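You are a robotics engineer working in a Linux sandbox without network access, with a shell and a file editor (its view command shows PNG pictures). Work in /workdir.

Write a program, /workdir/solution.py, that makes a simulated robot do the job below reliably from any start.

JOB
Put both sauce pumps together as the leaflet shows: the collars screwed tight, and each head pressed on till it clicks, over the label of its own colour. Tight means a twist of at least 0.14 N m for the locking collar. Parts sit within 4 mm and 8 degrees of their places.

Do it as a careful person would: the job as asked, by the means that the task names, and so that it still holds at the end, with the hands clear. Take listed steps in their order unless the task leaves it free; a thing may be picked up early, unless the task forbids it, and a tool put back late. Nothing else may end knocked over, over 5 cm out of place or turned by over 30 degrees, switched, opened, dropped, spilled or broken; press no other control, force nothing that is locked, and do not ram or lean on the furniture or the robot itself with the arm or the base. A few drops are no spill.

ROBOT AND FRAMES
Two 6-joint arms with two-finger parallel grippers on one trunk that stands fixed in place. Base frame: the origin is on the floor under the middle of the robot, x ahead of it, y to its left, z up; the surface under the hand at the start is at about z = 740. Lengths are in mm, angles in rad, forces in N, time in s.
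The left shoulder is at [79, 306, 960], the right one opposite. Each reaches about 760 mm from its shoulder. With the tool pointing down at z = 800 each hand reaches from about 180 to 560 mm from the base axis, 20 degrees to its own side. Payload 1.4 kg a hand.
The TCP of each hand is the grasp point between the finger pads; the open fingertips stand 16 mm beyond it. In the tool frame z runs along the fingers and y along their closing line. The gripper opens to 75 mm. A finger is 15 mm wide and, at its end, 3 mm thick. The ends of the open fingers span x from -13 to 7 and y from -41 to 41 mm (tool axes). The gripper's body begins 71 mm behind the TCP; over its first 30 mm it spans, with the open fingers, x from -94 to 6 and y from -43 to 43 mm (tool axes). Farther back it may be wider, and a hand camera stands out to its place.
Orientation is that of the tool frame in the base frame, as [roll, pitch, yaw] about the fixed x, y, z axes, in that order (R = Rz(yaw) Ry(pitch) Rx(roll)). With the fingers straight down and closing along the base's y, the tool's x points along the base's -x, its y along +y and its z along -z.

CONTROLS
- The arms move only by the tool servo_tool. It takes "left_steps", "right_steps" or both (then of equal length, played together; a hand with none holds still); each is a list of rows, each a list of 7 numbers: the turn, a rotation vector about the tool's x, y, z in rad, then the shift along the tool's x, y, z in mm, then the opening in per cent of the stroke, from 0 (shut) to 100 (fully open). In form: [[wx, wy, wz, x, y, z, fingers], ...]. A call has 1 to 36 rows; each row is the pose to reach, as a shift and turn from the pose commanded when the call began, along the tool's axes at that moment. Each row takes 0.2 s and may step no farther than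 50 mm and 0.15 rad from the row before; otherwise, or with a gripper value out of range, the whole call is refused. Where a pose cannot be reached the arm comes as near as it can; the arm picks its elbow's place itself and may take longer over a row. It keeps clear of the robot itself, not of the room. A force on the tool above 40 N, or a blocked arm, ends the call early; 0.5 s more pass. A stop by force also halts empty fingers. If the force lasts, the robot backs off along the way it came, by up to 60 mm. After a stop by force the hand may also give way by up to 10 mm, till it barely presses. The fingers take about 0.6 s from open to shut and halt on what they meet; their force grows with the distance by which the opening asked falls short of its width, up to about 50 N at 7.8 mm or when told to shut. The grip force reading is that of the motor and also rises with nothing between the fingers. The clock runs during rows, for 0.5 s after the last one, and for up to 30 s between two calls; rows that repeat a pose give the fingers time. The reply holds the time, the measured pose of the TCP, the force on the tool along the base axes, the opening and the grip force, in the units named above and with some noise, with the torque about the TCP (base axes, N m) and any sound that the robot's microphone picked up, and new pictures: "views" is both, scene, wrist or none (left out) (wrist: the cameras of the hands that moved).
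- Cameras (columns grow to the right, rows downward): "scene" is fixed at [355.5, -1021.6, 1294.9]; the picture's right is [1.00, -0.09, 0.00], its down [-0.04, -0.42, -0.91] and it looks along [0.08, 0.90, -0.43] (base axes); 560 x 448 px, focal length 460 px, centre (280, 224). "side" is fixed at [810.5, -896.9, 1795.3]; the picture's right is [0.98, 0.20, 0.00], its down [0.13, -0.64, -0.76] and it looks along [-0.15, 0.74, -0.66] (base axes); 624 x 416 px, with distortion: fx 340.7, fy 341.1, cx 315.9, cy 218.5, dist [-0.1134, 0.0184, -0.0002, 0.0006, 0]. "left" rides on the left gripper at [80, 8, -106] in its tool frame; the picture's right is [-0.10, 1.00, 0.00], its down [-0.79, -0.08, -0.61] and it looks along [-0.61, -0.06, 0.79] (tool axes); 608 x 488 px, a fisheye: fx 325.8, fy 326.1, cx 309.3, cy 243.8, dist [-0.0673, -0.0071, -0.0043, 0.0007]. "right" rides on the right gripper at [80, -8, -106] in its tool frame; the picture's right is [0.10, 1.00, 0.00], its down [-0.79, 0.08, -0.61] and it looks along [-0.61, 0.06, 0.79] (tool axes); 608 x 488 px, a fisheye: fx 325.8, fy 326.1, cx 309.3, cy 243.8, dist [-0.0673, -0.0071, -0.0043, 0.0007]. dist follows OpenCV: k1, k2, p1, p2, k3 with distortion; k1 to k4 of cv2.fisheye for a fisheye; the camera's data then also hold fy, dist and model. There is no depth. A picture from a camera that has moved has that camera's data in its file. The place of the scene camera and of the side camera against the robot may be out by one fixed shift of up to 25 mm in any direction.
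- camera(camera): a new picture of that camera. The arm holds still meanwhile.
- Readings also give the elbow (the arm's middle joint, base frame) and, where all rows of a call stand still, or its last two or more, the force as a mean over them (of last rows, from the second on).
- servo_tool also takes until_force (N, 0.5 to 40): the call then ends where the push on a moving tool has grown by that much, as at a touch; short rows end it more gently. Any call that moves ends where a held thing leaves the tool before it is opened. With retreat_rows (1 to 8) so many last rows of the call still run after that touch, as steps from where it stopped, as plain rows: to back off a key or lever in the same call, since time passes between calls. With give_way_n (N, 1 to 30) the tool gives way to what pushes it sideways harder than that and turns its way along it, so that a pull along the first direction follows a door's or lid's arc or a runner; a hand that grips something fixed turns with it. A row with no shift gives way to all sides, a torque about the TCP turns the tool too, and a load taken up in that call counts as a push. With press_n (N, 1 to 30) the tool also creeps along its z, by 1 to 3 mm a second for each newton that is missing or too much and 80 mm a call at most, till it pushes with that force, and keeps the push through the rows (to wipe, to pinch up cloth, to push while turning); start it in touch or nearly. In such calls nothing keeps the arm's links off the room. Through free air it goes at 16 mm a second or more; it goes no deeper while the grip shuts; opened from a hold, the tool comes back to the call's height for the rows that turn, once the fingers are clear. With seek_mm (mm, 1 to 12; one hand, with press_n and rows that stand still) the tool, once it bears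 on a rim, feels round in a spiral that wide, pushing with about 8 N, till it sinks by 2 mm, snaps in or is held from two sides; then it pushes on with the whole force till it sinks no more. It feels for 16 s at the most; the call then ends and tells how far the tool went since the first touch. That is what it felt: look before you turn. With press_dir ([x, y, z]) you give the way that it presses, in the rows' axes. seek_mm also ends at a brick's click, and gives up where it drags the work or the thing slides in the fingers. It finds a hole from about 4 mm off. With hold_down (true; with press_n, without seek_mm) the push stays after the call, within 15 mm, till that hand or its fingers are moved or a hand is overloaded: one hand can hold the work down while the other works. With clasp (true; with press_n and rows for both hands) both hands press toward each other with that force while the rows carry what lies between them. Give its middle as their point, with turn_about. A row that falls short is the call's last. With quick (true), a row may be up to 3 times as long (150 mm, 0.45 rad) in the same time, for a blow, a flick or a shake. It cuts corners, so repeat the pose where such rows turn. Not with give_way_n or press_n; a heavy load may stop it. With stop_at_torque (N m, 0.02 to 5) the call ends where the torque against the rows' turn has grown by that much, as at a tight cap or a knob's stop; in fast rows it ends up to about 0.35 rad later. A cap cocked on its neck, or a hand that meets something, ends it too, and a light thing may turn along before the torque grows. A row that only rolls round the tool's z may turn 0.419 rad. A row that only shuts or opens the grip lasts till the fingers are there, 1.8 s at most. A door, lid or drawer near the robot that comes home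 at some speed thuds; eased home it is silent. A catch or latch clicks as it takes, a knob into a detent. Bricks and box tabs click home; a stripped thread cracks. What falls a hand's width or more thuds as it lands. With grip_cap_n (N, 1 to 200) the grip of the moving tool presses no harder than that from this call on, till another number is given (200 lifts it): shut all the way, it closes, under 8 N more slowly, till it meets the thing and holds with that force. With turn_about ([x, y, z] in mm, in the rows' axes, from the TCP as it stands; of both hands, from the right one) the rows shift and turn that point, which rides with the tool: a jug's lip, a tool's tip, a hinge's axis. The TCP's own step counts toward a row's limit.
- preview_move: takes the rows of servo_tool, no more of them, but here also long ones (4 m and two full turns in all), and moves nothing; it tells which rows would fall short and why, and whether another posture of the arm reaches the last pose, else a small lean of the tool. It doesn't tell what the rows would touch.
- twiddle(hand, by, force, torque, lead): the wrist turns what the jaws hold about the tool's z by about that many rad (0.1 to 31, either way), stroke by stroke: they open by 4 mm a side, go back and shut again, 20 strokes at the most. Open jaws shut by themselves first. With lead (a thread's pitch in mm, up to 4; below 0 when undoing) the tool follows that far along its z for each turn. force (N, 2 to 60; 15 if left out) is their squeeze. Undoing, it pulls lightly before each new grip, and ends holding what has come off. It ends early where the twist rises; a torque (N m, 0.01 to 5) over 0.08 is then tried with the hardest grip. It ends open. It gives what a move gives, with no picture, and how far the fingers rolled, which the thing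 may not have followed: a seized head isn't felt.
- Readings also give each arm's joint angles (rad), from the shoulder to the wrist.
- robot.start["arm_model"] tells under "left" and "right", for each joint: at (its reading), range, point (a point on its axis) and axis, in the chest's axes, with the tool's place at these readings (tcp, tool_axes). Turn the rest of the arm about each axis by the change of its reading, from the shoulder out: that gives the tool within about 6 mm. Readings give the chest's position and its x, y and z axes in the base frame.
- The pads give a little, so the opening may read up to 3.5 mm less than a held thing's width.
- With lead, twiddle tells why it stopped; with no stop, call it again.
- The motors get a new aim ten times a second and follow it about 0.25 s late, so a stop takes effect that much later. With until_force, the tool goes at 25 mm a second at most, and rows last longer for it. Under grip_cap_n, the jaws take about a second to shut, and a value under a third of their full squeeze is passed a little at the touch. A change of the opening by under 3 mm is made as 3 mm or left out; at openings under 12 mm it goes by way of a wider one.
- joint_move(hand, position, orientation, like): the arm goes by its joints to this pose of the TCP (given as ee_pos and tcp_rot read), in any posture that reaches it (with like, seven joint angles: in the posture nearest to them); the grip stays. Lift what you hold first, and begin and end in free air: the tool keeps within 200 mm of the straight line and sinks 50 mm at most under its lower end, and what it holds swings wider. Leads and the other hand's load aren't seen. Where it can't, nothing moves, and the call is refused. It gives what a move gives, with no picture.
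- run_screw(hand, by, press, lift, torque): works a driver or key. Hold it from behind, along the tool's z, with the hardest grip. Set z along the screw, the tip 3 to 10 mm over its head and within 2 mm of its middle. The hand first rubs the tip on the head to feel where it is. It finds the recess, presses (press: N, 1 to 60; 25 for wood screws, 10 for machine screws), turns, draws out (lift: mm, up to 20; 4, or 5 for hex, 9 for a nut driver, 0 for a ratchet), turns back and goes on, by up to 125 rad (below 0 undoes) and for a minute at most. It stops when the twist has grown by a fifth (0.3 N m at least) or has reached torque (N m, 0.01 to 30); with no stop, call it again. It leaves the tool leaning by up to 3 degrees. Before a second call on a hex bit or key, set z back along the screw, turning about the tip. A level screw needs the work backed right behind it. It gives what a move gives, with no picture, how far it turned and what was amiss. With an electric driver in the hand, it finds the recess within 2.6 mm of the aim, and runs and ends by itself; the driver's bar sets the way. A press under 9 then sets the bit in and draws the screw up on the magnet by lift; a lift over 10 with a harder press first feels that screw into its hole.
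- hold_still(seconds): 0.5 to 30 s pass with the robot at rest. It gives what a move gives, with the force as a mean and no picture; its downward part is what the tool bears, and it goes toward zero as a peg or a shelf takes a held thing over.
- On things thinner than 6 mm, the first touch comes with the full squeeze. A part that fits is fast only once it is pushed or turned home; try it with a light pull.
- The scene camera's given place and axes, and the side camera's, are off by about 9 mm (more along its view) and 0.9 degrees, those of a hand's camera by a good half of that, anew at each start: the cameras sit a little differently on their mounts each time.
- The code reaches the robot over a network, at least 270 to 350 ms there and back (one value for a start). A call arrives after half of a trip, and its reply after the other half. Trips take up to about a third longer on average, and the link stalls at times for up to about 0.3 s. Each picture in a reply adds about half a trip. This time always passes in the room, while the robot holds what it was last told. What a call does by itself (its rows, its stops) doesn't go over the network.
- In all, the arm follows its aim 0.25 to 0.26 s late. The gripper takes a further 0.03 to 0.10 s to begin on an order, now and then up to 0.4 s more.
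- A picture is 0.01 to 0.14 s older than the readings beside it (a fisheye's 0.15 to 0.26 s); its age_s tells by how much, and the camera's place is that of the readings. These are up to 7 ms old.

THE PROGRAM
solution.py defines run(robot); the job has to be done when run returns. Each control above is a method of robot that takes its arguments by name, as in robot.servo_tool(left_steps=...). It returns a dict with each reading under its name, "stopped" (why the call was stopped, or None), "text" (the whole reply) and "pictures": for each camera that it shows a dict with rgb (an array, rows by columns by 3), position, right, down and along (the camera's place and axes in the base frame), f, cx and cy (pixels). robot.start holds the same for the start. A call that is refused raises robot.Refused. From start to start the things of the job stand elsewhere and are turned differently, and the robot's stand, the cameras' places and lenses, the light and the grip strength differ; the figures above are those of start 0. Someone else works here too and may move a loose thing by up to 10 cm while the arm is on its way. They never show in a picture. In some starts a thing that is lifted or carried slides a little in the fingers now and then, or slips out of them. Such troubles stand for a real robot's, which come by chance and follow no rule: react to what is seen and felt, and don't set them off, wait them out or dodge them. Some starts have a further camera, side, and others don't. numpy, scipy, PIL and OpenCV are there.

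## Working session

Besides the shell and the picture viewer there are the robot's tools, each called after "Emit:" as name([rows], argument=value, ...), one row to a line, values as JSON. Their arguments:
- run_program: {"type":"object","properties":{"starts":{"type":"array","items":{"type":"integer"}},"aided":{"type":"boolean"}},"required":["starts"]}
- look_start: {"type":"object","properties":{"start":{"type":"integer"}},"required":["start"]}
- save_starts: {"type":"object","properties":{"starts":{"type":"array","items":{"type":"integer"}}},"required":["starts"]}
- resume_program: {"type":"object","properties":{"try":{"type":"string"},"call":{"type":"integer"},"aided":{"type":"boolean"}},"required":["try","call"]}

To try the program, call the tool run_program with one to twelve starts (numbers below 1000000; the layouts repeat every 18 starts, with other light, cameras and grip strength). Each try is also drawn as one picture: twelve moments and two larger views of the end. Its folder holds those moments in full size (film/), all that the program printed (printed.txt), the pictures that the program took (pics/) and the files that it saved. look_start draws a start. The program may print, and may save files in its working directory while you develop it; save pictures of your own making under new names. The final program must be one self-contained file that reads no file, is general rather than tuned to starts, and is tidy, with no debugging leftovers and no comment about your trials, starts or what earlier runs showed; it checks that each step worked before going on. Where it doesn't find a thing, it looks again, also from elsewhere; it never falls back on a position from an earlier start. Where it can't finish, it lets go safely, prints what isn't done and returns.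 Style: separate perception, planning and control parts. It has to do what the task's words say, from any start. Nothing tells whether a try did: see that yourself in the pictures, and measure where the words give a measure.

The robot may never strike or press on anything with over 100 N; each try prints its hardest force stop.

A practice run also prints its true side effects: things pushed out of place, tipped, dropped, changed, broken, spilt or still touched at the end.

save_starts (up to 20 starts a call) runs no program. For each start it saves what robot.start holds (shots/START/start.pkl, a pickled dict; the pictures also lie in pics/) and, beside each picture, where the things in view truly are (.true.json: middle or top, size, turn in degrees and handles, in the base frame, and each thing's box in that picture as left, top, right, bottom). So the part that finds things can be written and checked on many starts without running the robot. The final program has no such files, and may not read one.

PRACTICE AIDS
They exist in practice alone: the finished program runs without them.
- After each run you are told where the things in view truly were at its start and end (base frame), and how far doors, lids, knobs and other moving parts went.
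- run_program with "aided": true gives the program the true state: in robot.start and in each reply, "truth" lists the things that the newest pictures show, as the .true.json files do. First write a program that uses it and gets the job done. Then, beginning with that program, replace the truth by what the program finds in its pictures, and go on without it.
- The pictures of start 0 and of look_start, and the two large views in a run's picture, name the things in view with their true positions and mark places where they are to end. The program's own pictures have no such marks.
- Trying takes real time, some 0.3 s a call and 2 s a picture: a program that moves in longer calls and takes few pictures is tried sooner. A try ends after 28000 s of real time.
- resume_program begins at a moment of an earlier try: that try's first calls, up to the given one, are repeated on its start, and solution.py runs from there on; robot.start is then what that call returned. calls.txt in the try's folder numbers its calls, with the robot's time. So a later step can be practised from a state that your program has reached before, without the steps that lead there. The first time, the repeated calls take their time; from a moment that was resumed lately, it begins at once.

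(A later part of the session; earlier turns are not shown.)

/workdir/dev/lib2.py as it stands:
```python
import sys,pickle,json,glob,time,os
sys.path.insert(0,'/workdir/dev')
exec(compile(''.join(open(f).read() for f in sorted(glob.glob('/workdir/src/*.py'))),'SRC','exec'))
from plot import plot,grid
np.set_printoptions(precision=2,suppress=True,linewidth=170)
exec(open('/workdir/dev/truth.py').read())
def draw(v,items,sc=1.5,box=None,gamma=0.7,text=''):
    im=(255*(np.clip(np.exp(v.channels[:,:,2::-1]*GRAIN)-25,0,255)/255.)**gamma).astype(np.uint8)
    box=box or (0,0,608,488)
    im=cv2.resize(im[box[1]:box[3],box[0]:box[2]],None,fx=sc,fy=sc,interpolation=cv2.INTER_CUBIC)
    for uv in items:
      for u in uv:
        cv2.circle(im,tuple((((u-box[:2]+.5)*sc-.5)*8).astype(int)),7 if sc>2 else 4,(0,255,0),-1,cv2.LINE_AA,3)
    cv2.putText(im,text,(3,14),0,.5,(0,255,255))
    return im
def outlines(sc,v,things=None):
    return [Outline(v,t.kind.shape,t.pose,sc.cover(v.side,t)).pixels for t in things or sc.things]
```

```bash
cd /workdir && cat src/j_eyes.py src/l_job.py && sed -n 140,264p src/k_fitter.py
```

```text
# ======================================================================
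# Control: looking
# ======================================================================

PARTS = {HEADS["yellow"]: 1, HEADS["red"]: 1, JAR: 2, LID: 2, BARREL: 2, COLLAR: 2, PISTON: 2, SPRING: 2}


def spots_round(place, across, along):
    """Nine points over the table, spread so far in the axes of a place."""
    spots = [(x * across, y * along, 60) for x in (-1, 0, 1) for y in (-1, 0, 1)]
    spots = apply(upright(*place[:2, 3], TABLE, yaw_of(place)), spots)
    return spots[spots[:, 0] > WORK_AREA[0, 0]]


class Eyes:
    """Takes the hand cameras to where they are needed and keeps the scene up to date."""

    def __init__(self, scene, hands):
        self.scene, self.hands = scene, hands
        self.stand, self.parts, self.first_views = None, [], []
        self.last_postures = {hand: hand.joints for hand in hands.values()}

    def look(self, hand, *focus):
        """Learns from a new picture, the things in focus last; gives the view and the fits."""
        view = hand.picture()
        near = [thing for thing in self.scene.things if not thing.holder and not thing.lost
                and np.linalg.norm(thing.middle - view.camera[:3, 3]) < (550 if thing is self.stand else 420)]
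        if near and np.abs(hand.joints - self.last_postures[hand]).max() > 0.1:
            self.scene.take_bearings(view, near)
        self.last_postures[hand] = hand.joints
        fits = self.scene.study(view, [thing for thing in near if thing not in focus] + list(focus), focus)
        stand_fit = fits.get(self.stand, NO_FIT)
        if stand_fit.extent > PLAIN_EXTENT and stand_fit.quality < 0.6 * NO_SIGN:
            self.scene.lose(self.stand)
            raise Snag("the stand is not where it was")
        return view, fits

    def inspect(self, hand, thing):
        """Looks at a thing, and makes sure that it and the loose things round it are where they were, the same way up."""
        view, fits = self.look(hand, thing)
        gone = [other for other, fit in fits.items() if not (other.fitted or other in trays_of(self.scene))
                and fit.extent > CLEAR_EXTENT and fit.quality < (LIKELY_FIT if other is thing else NO_SIGN)]
        for other in gone:
            self.scene.lose(other)
        if gone:
            raise Snag(f"the {gone[0].kind.name} is not where it was")
        if is_flipped(self.scene, view, thing):
            self.scene.put(thing, thing.pose @ upside_down(thing.kind), ASKEW)
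            raise Snag(f"the {thing.kind.name} is upside down")

    def sweep(self):
        """Looks over the table with both hands till the stand and the trays are found; notes the cloth and the parts."""
        for sweep in range(3):
            self.withdraw()
            for hand in self.hands.values():
                for joints in survey_postures(hand.arm, sweep):
                    if self.take_post(hand, [joints]):
                        self.first_views.append(hand.picture())
                hand.withdraw()
            self.stand = learn_layout(self.scene, self.first_views)
            if self.stand and len(trays_of(self.scene)) == 2:
                self.scene.clutter = FloorPlan(self.first_views).cloth()
                self.parts = [self.scene.add(kind, STANDING, FRESH) for kind, count in PARTS.items() for _ in range(count)]
                for part in self.parts:
                    self.scene.lose(part)
                return
        self.first_views.clear()
        raise Snag("the stand and the two trays were not all found")

    def survey(self):
        """Finds all that is on the table."""
        if not self.parts:
            self.sweep()
        spots = np.vstack([spots_round(tray.pose, 110, 120) for tray in trays_of(self.scene)])
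        self.search([part for part in self.parts if part.lost], self.first_views, spots)
        review(self.scene, self.first_views)
        self.first_views.clear()

    def withdraw(self):
        """Parks both hands, the higher one first unless the other is in its way."""
        higher, lower = sorted(self.hands.values(), key=lambda hand: -hand.arm.tool[2, 3])
        with contextlib.suppress(OutOfReach):
            higher.withdraw()
        lower.withdraw()
        higher.withdraw()

    def find_again(self, thing, hunches=()):
        self.search([thing], [], spots_round(thing.pose, 90, 90), hunches)
        self.withdraw()

    def search(self, things, views, spots, hunches=()):
        """Looks for lost things with ever more views: at the likely spots first, then all over the table.

        Parts that turn out to have been knocked aside are sought too. The hunches are places for the first thing.
        """
        everywhere = np.vstack([spots_round(thing.pose, 170, 190) for thing in (*trays_of(self.scene), self.stand)])
        hunches = {thing.kind: hunches for thing in things[:1]}
        for points, enough, most, least in ((spots, 1.0, 5, LIKELY_FIT), (spots, 2.2, 5, LIKELY_FIT - 0.05),
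                                            (everywhere, 1.0, 10, GOOD_FIT), (everywhere, 2.5, 10, GOOD_FIT)):
            self.fill_in(views, points, enough, most)
            for part in loose_parts(self.scene):
                if has_moved(self.scene, views, part):
                    self.scene.lose(part)
                    things = things + [part]
            area = np.clip([points[:, :2].min(0) - 200, points[:, :2].max(0) + 200], *WORK_AREA)
            for kind in dict.fromkeys(thing.kind for thing in things):
                alike = [thing for thing in things if thing.kind is kind]
                plan = FloorPlan(views[:], area, limit=far_edge(self.scene, 25))
                for place, quality in find_places(self.scene, plan, kind, len(alike), hunches.get(kind, ())):
                    if alike and quality > least and self.confirm(alike[0], views, place, quality):
                        alike.pop(0)
            things = [thing for thing in things if thing.lost]
            if not things:
                return
        raise Snag(f"the {things[0].kind.name} was not found")

    def confirm(self, thing, views, place, quality):
        """Gives a lost thing a place, if it is sure or a near look bears it out."""
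        doubtful = quality < SURE_FIT or has_toppled(place)
        looked = doubtful and self.add_view(views, apply(place, EZ * thing.kind.height / 2))
        self.scene.put(thing, place, ASKEW if tilt_of(place) > 0.04 else FRESH)
        if (self.scene.fit(views[-1], thing).quality if looked else quality) < LIKELY_FIT + 0.04:
            self.scene.lose(thing)
        return not thing.lost

    def fill_in(self, views, points, enough, most):
        """Adds views of the points that the views so far show worst, till all are shown well enough."""
        for _ in range(most):
            shown = sight_of(views, points)
            if not len(points) or shown.min() >= enough:
                break
            self.add_view(views, points[shown.argmin()])
            points = np.delete(points, shown.argmin(), 0)

    def add_view(self, views, point):
        """Looks at a point from a new side; tells whether a hand could."""
        earlier = unit(np.array([view.camera[:3, 3] - point for view in views] + [-EZ]))
        hand = min((hand for hand in self.hands.values() if not hand.load),
                   key=lambda hand: np.linalg.norm(hand.kinematics.base - point))
        hand.partner.withdraw()

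        def worth(offsets):
            return worth_of_sight(1.3 * offsets) * (1.3 - (unit(offsets) @ earlier.T).max(1))

        cover = self.scene.bulk().apart_from(point, 15)
        if not self.take_post(hand, Space(self.scene, hand.arm).lookouts(point, hand.opening, worth, 3, cover, 200)):
            return False
        views.append(self.look(hand)[0])
        return True

    @staticmethod
    def take_post(hand, lookouts):
        """Goes to the first of some postures to which there is a route; tells whether there was one."""
        for joints in lookouts:
            try:
                hand.travel(joints)
                return True
            except OutOfReach:
                continue
        return False

    def watch(self, worker, point, subjects, reserved):
        """Brings the other hand's camera to where it sees a point from the side of the working hand's."""
        hand = worker.partner
        own = unit(((worker.arm.tool @ worker.arm.eye)[:3, 3] - point) * (1, 1, 0))

        def worth(offsets):
            level, distance = unit(offsets * (1, 1, 0)), np.linalg.norm(offsets, axis=1)
            return (1.3 - (level @ own) ** 2) / distance * np.exp(-((offsets[:, 2] / distance - 0.4) / 0.55) ** 2)

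        cover = worker.arm.bulk() + self.scene.bulk(subjects)
        lookouts = Space(self.scene, hand.arm, reserved=reserved).lookouts(point, hand.opening, worth, 4, cover)
        return hand if self.take_post(hand, lookouts) else None


# ======================================================================
# The job
# ======================================================================

ATTEMPTS = 10
# Besides the snags that are foreseen, a poor view may upset the numerics.
TROUBLES = (Snag, ArithmeticError, LookupError, ValueError, cv2.error)


class Job:
    """Takes the leaflet's steps in their order; after a snag it finds out how things stand and tries again."""

    def __init__(self, robot):
        self.scene = Scene(robot.start)
        self.hands = {side: Hand(robot, self.scene, side) for side in SIDES}
        self.hands["left"].partner, self.hands["right"].partner = self.hands["right"], self.hands["left"]
        self.eyes = Eyes(self.scene, self.hands)
        self.handler = Handler(self.scene, self.hands, self.eyes)
        self.seats, self.steps = [], []

    def prepare(self):
        self.persist(self.eyes.survey)
        self.seats = plan_seats(self.scene, self.eyes.stand)
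        for seat in self.seats:
            self.steps.append(Fitter(self.handler, seat))
            if seat.part.kind is COLLAR:
                self.steps.append(Screwer(self.handler, seat))

    def work(self):
        while self.steps:
            self.persist(self.steps[0].do)
            print("Done:", self.steps.pop(0).name)

    @property
    def seat(self):
        """The seat that is being worked on."""
        return self.steps[0].seat if self.steps else None

    def persist(self, action):
        for attempt in range(ATTEMPTS):
            try:
                if attempt:
                    self.recover()
                return action()
            except TROUBLES as trouble:
                print("Snag:", trouble)
        raise Snag(f"{ATTEMPTS} attempts were in vain")

    def recover(self):
        """Frees the hands and finds again all that is lost."""
        self.handler.back_off(self.seat)
        self.eyes.withdraw()
        if self.seats and self.eyes.stand.lost:
            fitted = [seat for seat in self.seats if seat.part.fitted]
            for seat in fitted:
                self.scene.lose(seat.part)
            self.eyes.find_again(self.eyes.stand)
            for seat in fitted:
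                self.scene.put(seat.part, seat.home, FRESH)
        for seat in self.seats:
            if seat.part.lost:
                self.eyes.find_again(seat.part, seat.halts() if seat is self.seat else ())

    def finish(self):
        """Puts down what is still held, takes the hands away, and tells what is not done."""
        with contextlib.suppress(*TROUBLES):
            if self.steps:
                self.handler.back_off(self.seat)
        for action in (self.handler.put_aside, self.eyes.withdraw) * 2:
            with contextlib.suppress(*TROUBLES):
                action()
        undone = [step.name for step in self.steps] if self.seats else ["the whole job"]
        print("Not done: " + "; ".join(undone) if undone else "Both pumps are together.")


def run(robot):
    job = Job(robot)
    try:
        job.prepare()
        job.work()
    except TROUBLES as trouble:
        print("Giving up:", trouble)
    finally:
        job.finish()
        return self.part.place[:3, 3]

    def tool_for(self, place):
        return place @ inverse(self.part.place)

    def measure(self, touched=True):
        """Looks at the part and its seat with both cameras; gives how well the part shows."""
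        seat = self.seat
        self.scene.loosen(self.part, TOUCHED if touched else UNTOUCHED)
        if touched and seat.stack:
            self.scene.jostle(seat.stack, seat.stack[0].pose[:3, 3], JOSTLE)
            for earlier in seat.earlier:
                earlier.bind(self.scene)
        return joint_quality([self.eyes.look(hand, seat.support, self.part)[1][self.part] for hand in self.lookers])

    def fetch(self):
        """Gets the part into a hand that can take it to its seat, by way of a free spot if need be."""
        self.handler.put_aside()
        self.clicks_before = self.hand.clicks
        for _ in range(8):
            part, leg, direct = plan_move(self.scene, self.seat)
            self.handler.pick_up(part, leg)
            if direct:
                return self.seat.align(leg.goal)
            self.handler.set_down(leg.goal)
        raise Snag(f"no grip takes the {self.part.kind.name} to its place")

    def bring(self):
        self.hand.travel(self.hand.arm.joints_for(self.tool_for(self.seat.at(self.seat.fitting.clear))))
        self.eyes.inspect(self.hand, self.seat.support)
        self.call_watcher()

    def call_watcher(self):
        arm, seat, tool = self.hand.arm, self.seat, self.tool_for(self.seat.home)
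        reserved = arm.hand_bulk(tool, arm.stance.opening) + arm.links_at(arm.joints_for(tool))
        self.watcher = self.eyes.watch(self.hand, seat.at(5)[:3, 3], (self.part, seat.support, *seat.stack), reserved)
        self.measure()

    def take_aim(self, within):
        """Puts the part on the shoulder's arc through the mouth, a little over it."""
        arc, folds = self.hand.arc(self.part.pose[:3, 3]), self.part.kind.folds
        along_arc = np.eye(6) - np.outer(arc * (1, 1, 0, 1, 1, 1), np.eye(6)[2])
        weights = np.diag([1, 1, 0.3, 14, 14, 80 / folds if folds else 3])
        target = self.tool_for(nudged(self.seat.at(0), arc * HOVER))
        if self.hand.kinematics.leeway(self.hand.arm.joints_for(target)) < -0.04:
            raise OutOfReach(f"the {self.part.kind.name} cannot get to its place as it is held")
        self.hand.settle(target, self.foot, within, weights @ along_arc)

    def enter(self):
        """Gets the part's foot into the mouth."""
        seat = self.seat
        for _ in range(8):
            self.take_aim(2.0)
            self.measure(touched=False)
            self.take_aim(0.6)
            self.hand.dip(self.part.pose[:3, 3], seat.height + seat.fitting.probe)
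            felt = seat.has_entered()
            self.measure()
            if felt and seat.has_entered():
                return
            self.hand.rise(2 * HOVER - seat.height)
        raise Snag(f"the {self.part.kind.name} does not go in")

    def take_again(self):
        """Takes hold of the part where it has entered."""
        self.seat.align(self.part.pose)
        self.handler.take(self.part, plan_push(self.scene, self.seat), self.seat.stack)
        self.call_watcher()

    def is_deep(self):
        return self.seat.height < self.seat.fitting.short - self.seat.depth

    def is_home(self):
        """A head has to click; the other parts have to be deep enough."""
        return self.hand.clicks > self.clicks_before if self.seat.fitting is HEAD_FITTING else self.is_deep()

    def push_home(self):
        """Takes the part down stride by stride, harder each time that it falls short, and lets go of it."""
        seat = self.seat
        stride, forces, pushed = np.clip(seat.depth / 3, 4, 20), list(seat.fitting.forces), 0
        while forces:
            goal = max(seat.height - stride, -seat.depth)
            self.hand.slide(self.tool_for(seat.at(goal)), 0.25, (pushed, forces[0]), self.foot)
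            pushed = forces[0]
            self.measure()
            if self.is_home():
                break
            if not seat.has_entered():
                raise Snag(f"the {self.part.kind.name} is not in its mouth")
            if goal == -seat.depth or seat.height > goal + stride / 3:
                forces.pop(0)
        self.handler.let_go(seat.stack)

    def check(self):
        """Makes sure that the part sits in its place."""
        name = self.part.kind.name
        if self.measure() < GOOD_FIT:
            self.scene.lose(self.part)
        if not self.seat.holds():
            raise Snag(f"the {name} does not sit right")
        if self.seat.fitting is HEAD_FITTING and not (self.is_home() or self.is_deep()):
            raise Snag(f"the {name} has not clicked")

    def check_spring(self):
        """Makes sure that the spring has dropped out of sight."""
        if joint_quality([self.scene.fit(hand.picture(), self.part) for hand in self.lookers]) > SURE_FIT:
            raise Snag("the spring has not dropped into the barrel")
        self.seat.go_farther()

    def do(self):
        if not self.seat.has_entered():
            self.fetch()
            self.bring()
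            self.enter()
            self.push_home()
        elif self.part.kind is not SPRING:
            self.take_again()
            self.push_home()
        if self.part.kind is SPRING:
            self.check_spring()
        else:
            self.check()
        self.seat.adopt(self.scene)
        with contextlib.suppress(OutOfReach):
            self.hand.partner.withdraw()
```

```bash
cd /workdir && cat src/h_grips.py
```

```text
# ======================================================================
# Planning: where each part goes
# ======================================================================

# How a part goes in: into which thing, through a mouth how high on that one, how deep it is pushed and how much farther
# it gets later; how deep the first try aims, from what depth on it has entered, and how far short it is still home;
# from how high it is brought, with which pushes in turn, and with how much play (level, vertical, tilt, yaw) it sits.
Fitting = namedtuple("Fitting", "support mouth depth farther probe entry short clear forces play")
HEAD_FITTING = Fitting(PISTON, 88, 12, 0, 15, 1.5, 1.5, 16, (8, 12, 16, 20, 24, 27, 30, 33), (0.6, 1.0, 0.02, 0.05))
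FITTINGS = {JAR: Fitting(STAND, 50, 44, 0, 8, 2.8, 3.0, 16, (3, 6, 10), (1.2, 0.6, 0.005, 0.025)),
            LID: Fitting(JAR, 105, 6, 0, 11, 1.3, 1.2, 16, (6, 12, 18), (0.3, 0.5, 0.005, 0.008)),
            BARREL: Fitting(LID, 14, 80, 0, 8, 2.8, 2.0, 16, (4, 8, 14), (0.7, 0.6, 0.007, 0.06)),
            SPRING: Fitting(BARREL, 110, 36, 68, 8, 2.8, 10, 16, (0, 2), (1.0, 1.0, 0.01, 0.01)),
            PISTON: Fitting(BARREL, 110, 44, 0, 13, 2.2, 2.0, 16, (4, 7, 11, 16), (0.7, 1.5, 0.025, 0.01)),
            COLLAR: Fitting(PISTON, 75, 36.7, 6, 8, 2.8, 2.5, 29, (3, 5, 7), (0.8, 1.5, 0.015, 0.01)),
            **{kind: HEAD_FITTING for kind in HEADS.values()}}


class Seat:
    """A part's place: down through the mouth of its support, on the parts of the earlier seats."""

    def __init__(self, part, colour, stand, earlier):
        self.part, self.colour, self.earlier = part, colour, list(earlier)
        self.fitting, self.stack = FITTINGS[part.kind], [seat.part for seat in earlier]
        self.support = next(thing for thing in (stand, *self.stack) if thing.kind is self.fitting.support)
        self.guide = stand if part.kind.folds == 1 else self.support
        self.mouth = np.array([BAY_X[colour] * (self.support is stand), 0, self.fitting.mouth])
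        self.depth, self.turn = self.fitting.depth, 0.0

    def at(self, height):
        """The part's pose with its foot so far above the mouth."""
        return upright(*(apply(self.support.pose, self.mouth) + EZ * height), yaw_of(self.guide.pose) + self.turn)

    @property
    def home(self):
        return self.at(-self.depth)

    @property
    def height(self):
        """How far the part's foot is above the mouth."""
        return self.part.pose[2, 3] - self.at(0)[2, 3]

    def halts(self):
        """Where the part may have come to rest if it was lost over its seat."""
        heights = (*np.arange(0, -self.fitting.depth, -10), -self.fitting.depth, -self.depth)
        return [self.at(height) for height in dict.fromkeys(heights) if self.is_under_part(150)]

    def is_under_part(self, within):
        return np.linalg.norm((self.part.pose - self.home)[:2, 3]) < within

    def go_farther(self):
        self.depth = self.fitting.depth + self.fitting.farther

    def yaw_miss(self, place):
        """How far a place is turned from the nearest turn in which the part fits."""
        folds = self.part.kind.folds
        return wrap(yaw_of(place) - yaw_of(self.home), 2 * np.pi / folds) if folds else 0.0

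    def align(self, place):
        """Of the turns in which the part fits, takes the one nearest to a place."""
        self.turn += yaw_of(place) - yaw_of(self.home) - self.yaw_miss(place)

    def in_line(self, tilt):
        """Whether the part passes through the mouth; the deeper it is, the less it can be off, however it looks."""
        deep = max(-self.height, 0)
        aside = (apply(self.part.pose, EZ * min(deep, self.part.kind.height)) - self.at(0)[:3, 3])[:2]
        return not self.part.lost and np.linalg.norm(aside) < 4.5 + deep / 12 and tilt_of(self.part.pose) < tilt + deep / 600

    def has_entered(self):
        return self.in_line(0.2) and self.height < -self.fitting.entry

    def holds(self):
        """Whether the part sits as it should."""
        return (self.in_line(0.05) and -4 < self.height + self.depth < self.fitting.short + 1.5
                and abs(self.yaw_miss(self.part.pose)) < 0.1)

    def bind(self, scene):
        """Tells the scene that the fitted part may have moved, but only within its play."""
        play = spread(*self.fitting.play)
        self.align(self.part.pose)
        scene.loosen(self.part, play / 4)
        scene.relate(self.part, self.support, self.home, play)

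    def adopt(self, scene):
        """From now on the part is known by its seat."""
        self.align(self.part.pose)
        scene.put(self.part, self.home, 100 * spread(*self.fitting.play))
        self.bind(scene)
        self.part.fitted = True


def plan_seats(scene, stand):
    """All seats in the leaflet's order; of two like parts, each bay gets the one on its side."""
    pumps = []
    for colour, x in BAY_X.items():
        seats = []
        for kind in (JAR, LID, BARREL, SPRING, PISTON, COLLAR, HEADS[colour]):
            alike = [thing for thing in scene.things if thing.kind is kind]
            part = max(alike, key=lambda thing: thing.pose[1, 3] * x * np.copysign(1, stand.pose[1, 0]))
            seats.append(Seat(part, colour, stand, seats))
        pumps.append(seats)
    return [seat for pair in zip(*pumps) for seat in pair]


# ======================================================================
# Planning: grips, and which arm takes a part where
# ======================================================================

# A way to hold a part: the fingertips' height over its foot, its width between the pads, the squeeze,
# the sides to take it from, and what it costs to use this hold.
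Hold = namedtuple("Hold", "height width force azimuths cost", defaults=[0])
ALL_ROUND = tuple(np.radians(range(0, 360, 15)))
ACROSS, ALONG = (np.pi / 2, -np.pi / 2), (0, np.pi)
HOLDS = {JAR: [Hold(80, 58, 18, ACROSS)], LID: [Hold(8.5, 58, 25, ACROSS), Hold(15.5, 50, 35, ALONG, 7)],
         BARREL: [Hold(95, 26, 30, ALL_ROUND)], SPRING: [Hold(44, 17.6, 15, ALL_ROUND)],
         PISTON: [Hold(60, 12.1, 25, ALL_ROUND)], COLLAR: [Hold(3, 37.6, 30, ALL_ROUND)],
         **{kind: [Hold(6, 29.6, 45, ALL_ROUND)] for kind in HEADS.values()}}
FLIPPED_HOLDS = [Hold(3, 58, 25, ACROSS), Hold(15.5, 51, 25, ACROSS, 5)]
PITCHES = np.radians([0, 10, 20, 30, 40, 50, -10, -20, -30, -40])
SPARE_OPENING, RELEASE_OPENING = 22.0, 12.0
OVER_PART, OVER_PISTON = 38.0, 65.0

# An arm's trip with a part: the grip is the tool's pose in the part's frame, the goal the part's pose at the end.
Leg = namedtuple("Leg", "arm hold opening grip goal cost")


def grip_of(hold, azimuth, pitch):
    turn = tool_turn(azimuth, pitch)
    lowest = ((FINGERTIP_CORNERS - PAD) @ turn[2]).min()
    return pose(EZ * (hold.height - lowest) - turn @ PAD, turn)


@functools.lru_cache(maxsize=None)
def grips_for(kind):
    """All ways to take a part, each a hold and the tool's pose; the shut fingers stay clear of a head's spout."""
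    spout = Bulk((solid, np.eye(4)) for solid in kind.shape.solids[2:] if kind in HEADS.values())
    grips = [(hold, grip_of(hold, azimuth, pitch)) for hold in HOLDS[kind] for azimuth in hold.azimuths for pitch in PITCHES]
    return [(hold, grip) for hold, grip in grips if gripper_bulk(grip, hold.width).gap(spout, 4) > 3]


def level_grips(kind, place, heights):
    """Ways to take a toppled part at some heights along it, with the fingers closing level."""
    hold, heading = HOLDS[kind][0], np.arctan2(place[1, 2], place[0, 2])
    turns = [place[:3, :3].T @ tool_turn(heading + flip, pitch) for flip in ALONG for pitch in PITCHES]
    grips = [(hold._replace(height=height), pose(EZ * (height + 5) - turn @ PAD, turn)) for height in heights for turn in turns]
    return [(hold, grip) for hold, grip in grips if gripper_bulk(grip, hold.width + 3).gap(kind.shape.bulk(np.eye(4)), 1) > 0]


def flipped_grips(holds, pitches, offset=0.0):
    """Ways to take an upside-down lid so far from its middle, toward the end over which the hand leans."""
    grips = [(hold, upside_down(LID) @ grip_of(hold, azimuth, pitch))
             for hold, azimuth, pitch in itertools.product(holds, ACROSS, pitches)]
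    return [(hold, shifted(grip, -EY * offset * np.sign(grip[1, 2]))) for hold, grip in grips]


def fingertips_height(tools):
    return (tools[..., 2, :3] @ FINGERTIP_CORNERS.T).min(-1) + tools[..., 2, 3]


def headroom(tool, things):
    """How far a tool must rise for its fingertips to be well over some things."""
    return max(thing.bulk().corners()[:, 2].max() for thing in things) + 12 - fingertips_height(tool)


def alike_poses(kind, place):
    """All poses in which an upright part looks the same."""
    return turned_round([place], kind.folds or len(ALL_ROUND))


class Stop:
    """Prices tool poses at which an arm takes or leaves a part, coming from so many mm above."""

    def __init__(self, scene, arm, part, rise, spare, ignored=()):
        self.scene, self.arm, self.rise, self.spare = scene, arm, rise, spare
        self.space = Space(scene, arm, (part, *ignored), with_other_arm=False)
        self.space.load = []
        self.known = {}

    def opening(self, hold):
        return min(hold.width + self.spare, FULL_OPENING)

    def strain(self, tools):
        """Grows as the tool slants and the joints near their ends; infinite beyond, or if the fingers don't close level."""
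        raised = tools.copy()
        raised[..., 2, 3] += self.rise
        joints = self.arm.joints_for(tools)
        leeway = np.minimum(self.arm.kinematics.leeway(joints), self.arm.kinematics.leeway(self.arm.joints_for(raised)))
        slant, cant = np.arccos(np.clip(-tools[..., 2, 2], -1, 1)), np.abs(tools[..., 2, 1])
        strain = 0.12 / np.maximum(leeway, LEEWAY) + 0.05 * joints[..., 5] ** 2 + 2.5 * slant ** 2 + 30 * cant ** 2
        return np.where((leeway > LEEWAY) & (cant < 0.2), strain, np.inf)

    def crowding(self, tool, hold):
        """Grows as the arm nears other things; infinite where it would touch them."""
        key = tool.round(3).tobytes()
            gap, wide = 12, self.opening(hold)
            for up, opening in ((0, wide), (min(self.rise, 30), wide), (0, hold.width)):
                gap = self.space.clearance(self.arm.joints_for(shifted(tool, EZ * up)), opening, gap) if gap > 1 else gap
            self.known[key] = ((12 - gap) / 5) ** 2 if gap > 1 else np.inf


def best_leg(ways, place, taking, goals, leaving):
    """The cheapest of some ways for an arm to take a part from a place to one of some goals, or None."""
    if not ways:
        return None
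    holds, grips = zip(*ways)
    starts = place @ np.array(grips)
    floor = floor_at(taking.scene, apply(place, EZ * holds[0].height))
    starts[:, 2, 3] += np.maximum(floor + 2.5 - fingertips_height(starts), 0)
    grips = inverse(place) @ starts
    ends = goals @ grips[:, None]
    costs = (taking.strain(starts) + [hold.cost for hold in holds])[:, None] + leaving.strain(ends)
    best = None
    for k, g in zip(*np.unravel_index(np.argsort(costs, axis=None), costs.shape)):
        if costs[k, g] >= (best.cost if best else np.inf):
            break
        cost = costs[k, g] + taking.crowding(starts[k], holds[k])
        cost += leaving.crowding(ends[k, g], holds[k]) if cost < np.inf else 0
        if cost < (best.cost if best else np.inf):
            best = Leg(leaving.arm, holds[k], taking.opening(holds[k]), grips[k], goals[g], cost)
    return best


def cheapest(legs):
    return min(filter(None, legs), key=lambda leg: leg.cost, default=None)


def free_spots(scene, part, count):
    """Clear, level places between and on the trays, the nearest to both arms first."""
    outline = np.c_[rounded_rectangle(*TRAY_HALF), np.zeros(4)]
    corners = np.vstack([apply(tray.pose, outline) for tray in trays_of(scene)])[:, :2]
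    edges = ConvexHull(corners).equations
    grid = np.mgrid[tuple(slice(low, high, 25) for low, high in zip(corners.min(0), corners.max(0)))].reshape(2, -1).T
    grid = grid[(grid @ edges[:, :2].T + edges[:, 2]).max(1) < -45]
    reach = np.max([np.linalg.norm(grid - arm.kinematics.base[:2], axis=1) for arm in scene.arms.values()], axis=0)
    others, room, spots = scene.bulk([part]), drum(55, 0, 110), []
    for x, y in grid[np.argsort(reach)]:
        spot = resting(scene, upright(x, y, 0))
        if all(np.linalg.norm((spot - other)[:2, 3]) > 40 for other in spots) and Bulk([(room, spot)]).gap(others, 1) > 0:
            spots.append(spot)
        if len(spots) == count:
            break
    return spots


def lying_spots(kind, spots):
    return [spot @ rest for spot in turned_round(spots, 12) for rest in TOPPLED.get(kind, [])[:1]]


def next_leg(last_leg, first_leg, place, halts):
    """The last leg from a place or, if it is cheaper, the first of two by way of a halt; and whether it is the last."""
    best = direct = last_leg(place)
    least = direct.cost if direct else np.inf
    for halt in halts if least > 7 else []:
        second = last_leg(halt)
        later = second.cost + 2 if second else np.inf
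        first = later + 1 < least and first_leg(halt)
        if first and first.cost + later < least:
            best, least = first, first.cost + later
    return best, best is direct


class Mover:
    """Plans legs that take a part from the floor to the floor, with either arm."""

    def __init__(self, scene, part, spare):
        self.part, self.kind, self.spots = part, part.kind, free_spots(scene, part, 8)
        self.stops = [Stop(scene, arm, part, OVER_PART, spare) for arm in scene.arms.values()]

    def leg(self, ways, place, goals):
        return cheapest(best_leg(ways, place, stop, np.reshape(goals, (-1, 4, 4)), stop) for stop in self.stops)

    def shift(self, spot):
        return self.leg(grips_for(self.kind), self.part.pose, alike_poses(self.kind, spot))

    def stand_up(self, place):
        ways = grips_for(self.kind) if tilt_of(place) < 0.7 else level_grips(self.kind, place, [HOLDS[self.kind][0].height])
        return self.leg(ways, place, turned_round(self.spots))

    def shift_lying(self, spot):
        ways = level_grips(self.kind, self.part.pose, self.kind.height * np.array([0.45, 0.3, 0.55]))
        legs = {slope: self.leg(ways, self.part.pose, turned_round([propped(self.kind, spot, slope)]))
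                for slope in (0, -0.3, 0.3)}
        return cheapest(leg and leg._replace(cost=leg.cost + 20 * abs(slope)) for slope, leg in legs.items())

    def overturn(self, place):
        """Swings an upside-down lid past its balance and sets it on an edge, from where it drops upright."""
        tips = [pose(-6 * EZ) @ swing(EX, np.array([0, -43 * end, 6]), 1.25 * end) for end in (1, -1)]
        ways = flipped_grips(FLIPPED_HOLDS[:1], np.radians([-40, -35, 35, 40, 45, 50]), 30)
        return self.leg(ways, place, turned_round(self.spots)[:, None] @ tips)

    def shift_flipped(self, spot):
        return self.leg(flipped_grips(FLIPPED_HOLDS, PITCHES), self.part.pose, [spot])


def plan_righting(scene, part):
    """The leg that stands a toppled part on a free spot or, first, lays it so that a hand can stand it up; or None."""
    mover = Mover(scene, part, RELEASE_OPENING)
    flipped = part.kind is LID and part.pose[2, 2] < 0
    last_leg, first_leg = (mover.overturn, mover.shift_flipped) if flipped else (mover.stand_up, mover.shift_lying)
    return next_leg(last_leg, first_leg, part.pose, lying_spots(part.kind, mover.spots))[0]


def plan_leg(scene, seat):
    """The next leg on a part's way to its seat, and whether it ends there; if not, it ends at a spot to change grip."""
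    part, kind = seat.part, seat.part.kind
    if has_toppled(part.pose):
        return plan_righting(scene, part), False
    mover = Mover(scene, part, SPARE_OPENING)
    seating = [Stop(scene, stop.arm, part, seat.depth + seat.fitting.clear, RELEASE_OPENING, seat.stack) for stop in mover.stops]

    def to_seat(place):
        return cheapest(best_leg(grips_for(kind), place, take, alike_poses(kind, seat.home), leave)
                        for take, leave in zip(mover.stops, seating))

    turns = np.arange(0, 2 * np.pi / kind.folds, np.pi / 6) if kind.folds else [0]
    halts = [spot @ upright(0, 0, 0, yaw) for spot in mover.spots[:6] for yaw in turns]
    return next_leg(to_seat, mover.shift, part.pose, halts)


def plan_move(scene, seat):
    """Which part to move next, by which leg, and whether that ends at the seat. A part with no grip is given room first."""
    leg, direct = plan_leg(scene, seat)
    if leg:
        return seat.part, leg, direct
    gaps = {other: other.bulk().gap(seat.part.bulk(), 45) for other in loose_parts(scene) if other is not seat.part}
    for other in sorted(gaps, key=gaps.get):
        leg = gaps[other] < 45 and plan_righting(scene, other)
        if leg:
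            return other, leg, False
    raise Snag(f"no grip takes the {seat.part.kind.name} to its place")


def plan_push(scene, seat):
    """How to take hold again of a part that has entered its seat."""
    stops = (Stop(scene, arm, seat.part, OVER_PISTON, SPARE_OPENING, seat.stack) for arm in scene.arms.values())
    leg = cheapest(best_leg(grips_for(seat.part.kind), seat.part.pose, stop, seat.home[None], stop) for stop in stops)
    if leg is None:
        raise Snag(f"no grip gets at the {seat.part.kind.name} in its place")
    return leg


def plan_parking(scene, part, hold):
    """A free spot on which the arm that holds a part can stand it, or else lay it."""
    stop, spots = Stop(scene, part.holder, part, OVER_PART, RELEASE_OPENING), free_spots(scene, part, 14)
    for goals in (turned_round(spots), turned_round(lying_spots(part.kind, spots))):
        tools = goals @ inverse(part.place)
        strains = stop.strain(tools)
        for k in np.argsort(strains):
            if strains[k] < 6 and stop.crowding(tools[k], hold) < 2:
                return goals[k]
    raise Snag(f"there is no room to put the {part.kind.name} down")


# How an arm turns a collar: the pitch of its grip, the side from which it begins, and how far it goes on clockwise.
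Stroke = namedtuple("Stroke", "arm pitch azimuth sweep merit")


def plan_stroke(scene, seat):
    """The longest stroke that either arm can give a collar in one hold; the hand comes and goes at its middle."""
    hold, step = HOLDS[COLLAR][0], np.pi / 18
    foot, best = pose(seat.part.pose[:3, 3]), None
    for pitch, arm in itertools.product(sorted(PITCHES, key=abs), scene.arms.values()):
        tools = np.array([foot @ grip_of(hold, -step * k, pitch) for k in range(36)])
        usable = arm.kinematics.leeway(arm.joints_for(tools)) > 0.1
        if best is None or usable.sum() * step - 3 * abs(pitch) > best.merit:
            stop = Stop(scene, arm, seat.part, OVER_PISTON, RELEASE_OPENING, seat.stack)
            usable[usable] = [stop.crowding(tool, hold) < 3 for tool in tools[usable]]
            steps = np.array([np.r_[np.roll(usable, -k), False].argmin() - 1 for k in range(36)])
            first, sweep = steps.argmax(), steps.max() * step
            stroke = Stroke(arm, pitch, -step * first, sweep, sweep - 3 * abs(pitch))
            middle = foot @ grip_of(hold, stroke.azimuth - sweep / 2, pitch)
            if sweep > 0.4 and stop.strain(middle) < np.inf and (best is None or stroke.merit > best.merit):
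                best = stroke
    if best is None:
        raise Snag("no arm can turn the collar")
    return best
```

```bash
cd /workdir && cat dev/t60.py dev/x_res.py dev/x_harness.py dev/ck.py dev/lg.sh
```

```text
exec(open('/workdir/dev/ck.py').read())
def show(job,times=5):
    sc,seat=job.scene,job.seat
    for _ in range(times):
        t0=time.time()
        try: part,leg,direct=plan_move(sc,seat)
        except Snag as s: print('   ',s);return
        a,b=part.pose@leg.grip,leg.goal@leg.grip
        print('   ',part.kind.name,leg.arm.side,'from',part.pose[:3,3].round(),'t%.0f'%np.degrees(tilt_of(part.pose)),'to',leg.goal[:3,3].round(),'t%.0f'%np.degrees(tilt_of(leg.goal)),'slants %.0f %.0f'%tuple(np.degrees(np.arccos(-t[2,2])) for t in (a,b)),'cost %.1f'%leg.cost,direct,'%.0f s'%(time.time()-t0),flush=True)
        if direct: return
        part.place=leg.goal;p,c=left_at(sc,part)
        if has_toppled(p) and part.kind is not LID: p=resting(sc,p,TOPPLED[part.kind][0]) if 0 else p
        sc.put(part,p,c)
if __name__=='__main__':
    print('301');show(load_ck('053_start301',86))
    print('303');show(load_ck('053_start303',228))
    for run,n,at in (('053_start306',605,(303,145)),('053_start307',492,(453,391)),('053_start308',577,(513,-60))):
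        job=load_ck(run,n);sc=job.scene
        sc.put(job.seat.part,resting(sc,upright(*at,0))@upside_down(COLLAR),ASKEW);print(run);show(job)
def run(robot):
    job=start_harness(robot,'/workdir/runs/048_start48/ck_53.pkl');PX[0].n=65
    L={l['n']:l for l in pickle.load(open('/workdir/runs/048_start48/looks.pkl','rb'))}[64]
    right,left=job.hands['right'],job.hands['left'];fitter=job.steps[0];jar=fitter.part
    right.read(robot.start)
    for h in (left,right): h.command,h.command_known=h.joints+h.lag(h.joints,np.zeros(6)),False
    right.opening=0;right.hold=HOLDS[JAR][0];job.handler.worker=right
    held=[p for n,p,f,lost,h in L['things'] if h][0]
    job.scene.put(jar,right.arm.tool@inverse(L['tools']['right'][0])@held,FRESH);job.scene.hand_over(jar,right.arm)
    fitter.seat.align(jar.pose);fitter.watcher=left
    first=[fitter.measure]
    def do():
        if first: first.pop()()
        Fitter.do(fitter)
    job.steps=job.steps[:3]
    try:
        Job.persist(job,do);job.steps.pop(0);job.work()
    except Exception: log(traceback.format_exc())
    job.finish();end_harness()

def _doubt_between(self, thing, other, point):
    rates = (about(point) @ (self._rates(thing) - self._rates(other)))[:3]
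    return rates @ self.covariance @ rates.T
Scene.doubt_between=_doubt_between

# ---------------- dev harness ----------------
import re, sys, resource, pickle, io, os, time, traceback, glob, builtins
np.set_printoptions(precision=2,suppress=True,linewidth=200)
ALLK={k.name:k for k in (STAND,*TRAYS.values(),JAR,LID,BARREL,SPRING,PISTON,COLLAR,*HEADS.values())}
class Proxy:
    def __init__(s,robot,n=0): s.robot=robot;s.n=n;s.start=robot.start;s.Refused=robot.Refused;s.last=None;s.truth=[]
    def __getattr__(s,name):
        f=getattr(s.robot,name)
        def g(**k):
            try: r=f(**k)
            except s.Refused as e:
                log('REFUSED',name,e);raise
            s.n+=1;s.last=r if 'time' in r else s.last
            extra=[l for l in r['text'].split('\n') if not l.startswith(('time','left_','right_','chest','camera','picture','head pan'))and l.strip() and 'joints allow' not in l]
            extra=[l for l in extra if not l.startswith('stops so far')]
            if name!='camera' and (r['stopped'] or extra): log('   !',name,r['stopped'],extra,r['left_grip_width'],r['right_grip_width'])
            if 'truth' in r and r.get('pictures'): s.truth=r['truth']['things'] if isinstance(r['truth'],dict) else r['truth']
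            return r
        return g
T0=(time.time(),time.process_time());PX=[None];LOGF=[None];JOB=[None]
def log(*a):
    if LOGF[0] is None: LOGF[0]=open('log.txt','w')
    builtins.print('%4d'%(PX[0].n if PX[0] else 0),*[round(x,2) if isinstance(x,float) else x for x in a],file=LOGF[0],flush=True)
def print(*a):
    log('>>>',*a)
    if a[0]=='Snag:':
        tb=traceback.extract_tb(a[1].__traceback__);log('    at',' > '.join(f.name for f in tb if f.name not in('g','persist')))
        log('    truth',all_truth());checkpoint(JOB[0],'snag')
    if a[0]!='Done:': builtins.print(PX[0].n,*a)
class Pk(pickle.Pickler):
    def persistent_id(s,o):
        if isinstance(o,Proxy): return ('robot',0)
        if isinstance(o,Kind): return ('kind',o.name)
        if isinstance(o,type) and globals().get(o.__name__) is o and o.__module__==Scene.__module__: return ('cls',o.__name__)
class Upk(pickle.Unpickler):
    def persistent_load(s,p): return PX[0] if p[0]=='robot' else ALLK[p[1]] if p[0]=='kind' else globals()[p[1]]
def checkpoint(job,tag):
    for a in job.scene.arms.values(): a.lens.channels=None
    views,job.eyes.first_views=job.eyes.first_views,[]
    with open(f'ck_{PX[0].n}.pkl','wb') as f: Pk(f).dump(job)
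    job.eyes.first_views=views
    log('CHECKPOINT',tag,'rss',resource.getrusage(resource.RUSAGE_SELF).ru_maxrss//1024,'t',PX[0].last and PX[0].last.get('time'),'wall %.0f cpu %.0f'%(time.time()-T0[0],time.process_time()-T0[1]))
def restore(path):
    PX[0].n=int(path.split('_')[-1][:-4]);job=Upk(open(path,'rb')).load()
    for s in job.seats: s.fitting=FITTINGS[s.part.kind]
    return job
def wrapm(cls,name,after=None,before=None):
    f=getattr(cls,name)
    def g(self,*a,**k):
        if before: before(self,*a,**k)
        r=f(self,*a,**k)
        if after: after(self,r,*a,**k)
        return r
    setattr(cls,name,g)
LOOKS=[]
def keep_look(scene,v,focus=()):
    LOOKS.append(dict(n=PX[0].n,side=v.side,camera=v.camera,lens=(v.focal,v.centre,v.distortion),things=[(t.kind.name,t.pose,t in focus,t.lost,t.holder and t.holder.side) for t in scene.things],
        tools={s:(a.tool,a.stance.opening) for s,a in scene.arms.items()},truth=PX[0].truth))
def after_look(self,r,hand,*focus):
    v,F=r
    log('  look',hand.side[0],' '.join('%s%s:%.2f/%d'%('*' if t in focus else '',t.kind.name.replace(' ','')[:7],f.quality,f.extent) for t,f in F.items() if t in focus or f.extent>20 and f.quality<.5 and 'tray' not in t.kind.name))
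    keep_look(self.scene,v,focus)
wrapm(Eyes,'look',after_look)
def rel(seat):
    d=difference(seat.part.pose,seat.at(0));return 'off %s rot %s'%(d[:3].round(1),np.degrees(d[3:]).round(1))
def fmt(t): return '%s %s y%.0f t%.0f'%(t['name'].split()[-1][:3],np.array(t['centre']).round().astype(int),t.get('yaw',0),t.get('tilt',0))
def tru(part):
    c=[t for t in PX[0].truth if part.kind.name.split()[-1] in t['name'] and 'centre' in t]
    return fmt(min(c,key=lambda t:np.linalg.norm(t['centre']-part.middle))) if c else ''
def all_truth(): return ' '.join(fmt(t) for t in PX[0].truth if 'centre' in t)
def fz(hand): return 'F %s M %s'%(hand.wrench[:3].round(1),hand.wrench[3:].round(2))
def at_mouth(s): return (difference(s.part.pose,s.seat.at(0))[:3]-s.hand.arc(s.part.pose[:3,3])[:3]*s.seat.height)[:2]
wrapm(Fitter,'measure',lambda s,r,*a,**k:log(' measured',rel(s.seat),'q %.2f'%r,'sd',np.sqrt(np.diag(s.scene.doubt_between(s.part,s.seat.support,s.part.pose[:3,3]))).round(2),'st %.1f'%np.degrees(tilt_of(s.seat.support.pose)),'|',tru(s.part),tru(s.seat.support)))
wrapm(Fitter,'take_aim',lambda s,r,*a,**k:log(' aimed',rel(s.seat),'at mouth',at_mouth(s)))
wrapm(Fitter,'call_watcher',lambda s,r:s.watcher or log('NO WATCHER'))
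_jq=joint_quality
def joint_quality(fits,doubt=1.0):
    r=_jq(fits,doubt)
    if sys._getframe(1).f_code.co_name=='check_spring': LOOKS.extend(dict(n=-PX[0].n-k/10,dummy=1) for k in range(len(fits)));log(' spring shows',float(r),[round(f.extent) for f in fits],tru(cur().part))
    return r
def cur(): return JOB[0].steps[0]
wrapm(Hand,'dip',lambda s,r,*a:log(' dipped',rel(cur().seat),'at mouth',at_mouth(cur()),fz(s)))
def after_slide(s,r,target,pace=.4,force=None,point=None):
    if force is not None and JOB[0].steps and isinstance(cur(),Fitter): log(' lowered',force,rel(cur().seat),fz(s))
wrapm(Hand,'slide',after_slide)
wrapm(Handler,'grip',lambda s,r,part,hold,t:log(' gripped',s.worker.arm.stance.opening,PX[0].last[s.worker.side+'_grasp_force'],'place',part.place[:3,3].round(1),fz(s.worker)))
wrapm(Handler,'take',before=lambda s,part,leg,*a:log('TAKE',part.kind.name,leg.arm.side,'at',part.pose[:3,3].round(),'tilt %.0f pitch %.0f cost %.1f h %.0f'%(np.degrees(tilt_of(part.pose)),-np.degrees(np.arcsin(leg.grip[2,0])),leg.cost,leg.hold.height)))
wrapm(Handler,'set_down',before=lambda s,spot:log('SET DOWN',spot[:3,3].round(),'tilt %.0f'%np.degrees(tilt_of(spot))),after=lambda s,r,spot:log('   now',all_truth()))
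wrapm(Scene,'take_bearings',lambda s,f,v,t:log('   bearings %.2f/%d'%(f.quality,f.extent),(f.twist*[1,1,1,1e3,1e3,1e3]).round(1),'ASTRAY' if s.covariance[s.arms[v.side].slot,s.arms[v.side].slot][30,30]>1.5 else ''))
def log_loosen(s,t,c):
    if np.array_equal(c,t.slack()): log('   SHIFTED',t.kind.name)
    if np.array_equal(c,9*t.slack()): log('   SHIFTED FAR',t.kind.name)
wrapm(Scene,'loosen',before=log_loosen)
def logged(fn):
    def g(scene,plan,kind,*a):
        r=fn(scene,plan,kind,*a)
        log('  finds',fn.__name__[:5],kind.name,len(plan.views),'views',' '.join('%s/t%.0f:%.2f'%(apply(p,EZ*kind.height/2).round().astype(int),np.degrees(tilt_of(p)),q) for p,q in sorted(r,key=lambda e:-e[1])[:3]));return r
    return g
find_places,toppled_places=logged(find_places),logged(toppled_places)
wrapm(Eyes,'confirm',lambda s,r,t,v,p,q:q<SURE_FIT and log('   confirm',t.kind.name,apply(p,EZ*t.kind.height/2).round(),'%.2f'%q,r))
wrapm(Job,'persist',before=lambda s,a:checkpoint(s,s.steps[0].name if s.steps else 'start'))
def start_harness(robot,ck=None):
    PX[0]=Proxy(robot)
    JOB[0]=restore(ck) if ck else Job(PX[0])
    return JOB[0]
def end_harness():
    pickle.dump(LOOKS,open('looks.pkl','wb'))
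TW=[]
wrapm(Screwer,'twist',lambda s,r:TW.append('%.2f'%r))
def after_turn(s,r): log(' stroke %.0f tight %s total %.0f idle %.2f z %.1f'%(np.degrees(r),s.tight,np.degrees(s.turned),np.median(s.idle_moments),s.seat.height),' '.join(TW),fz(s.hand));TW.clear()
wrapm(Screwer,'turn',after_turn)
wrapm(Screwer,'check',before=lambda s:log('SCREWED',s.hand.side,'pitch %.0f sweep %.0f'%(np.degrees(s.stroke.pitch),np.degrees(s.stroke.sweep)),rel(s.seat),tru(s.collar)))
def run_dev(robot,ck=None,recover=False):
    job=start_harness(robot,ck)
    try:
        try:
            if not job.seats: job.prepare()
            if recover:
                try: job.recover()
                except Snag as snag: print('Snag:',snag)
            job.work()
        except Snag as snag: print('Giving up:',snag)
        except Exception: log(traceback.format_exc());checkpoint(job,'crash');builtins.print(traceback.format_exc()[-600:])
        job.finish()
    except Exception: log(traceback.format_exc())
    checkpoint(job,'end');end_harness()
# load a checkpoint offline
exec(open('/workdir/dev/lib2.py').read())
ALLK={k.name:k for k in (STAND,*TRAYS.values(),JAR,LID,BARREL,SPRING,PISTON,COLLAR,*HEADS.values())}
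class Upk(pickle.Unpickler):
    def persistent_load(s,p): return None if p[0]=='robot' else ALLK[p[1]] if p[0]=='kind' else globals()[p[1]]
def load_ck(run,n):
    job=Upk(open(f'/workdir/runs/{run}/ck_{n}.pkl','rb')).load()
    for s in job.seats: s.fitting=FITTINGS[s.part.kind]
    for a in job.scene.arms.values():
        if not hasattr(a,'barred'): a.barred=[];a.lens.size=np.array([608,488])
    return job
#!/bin/bash
# lg.sh RUN_startN from to [width]
awk -v a=${2:-0} -v b=${3:-99999} '$1>=a && $1<=b' /workdir/runs/$1/log.txt | grep -v "^ *[0-9]* *File\|~~~\|head pan\|bearings.*\] $" | sed -E 's/ +/ /g;s/\[ /[/g;s/ sd \[[^]]*\]//;s/measured off/m/;s/aimed off/a/' | cut -c1-${4:-170}
```

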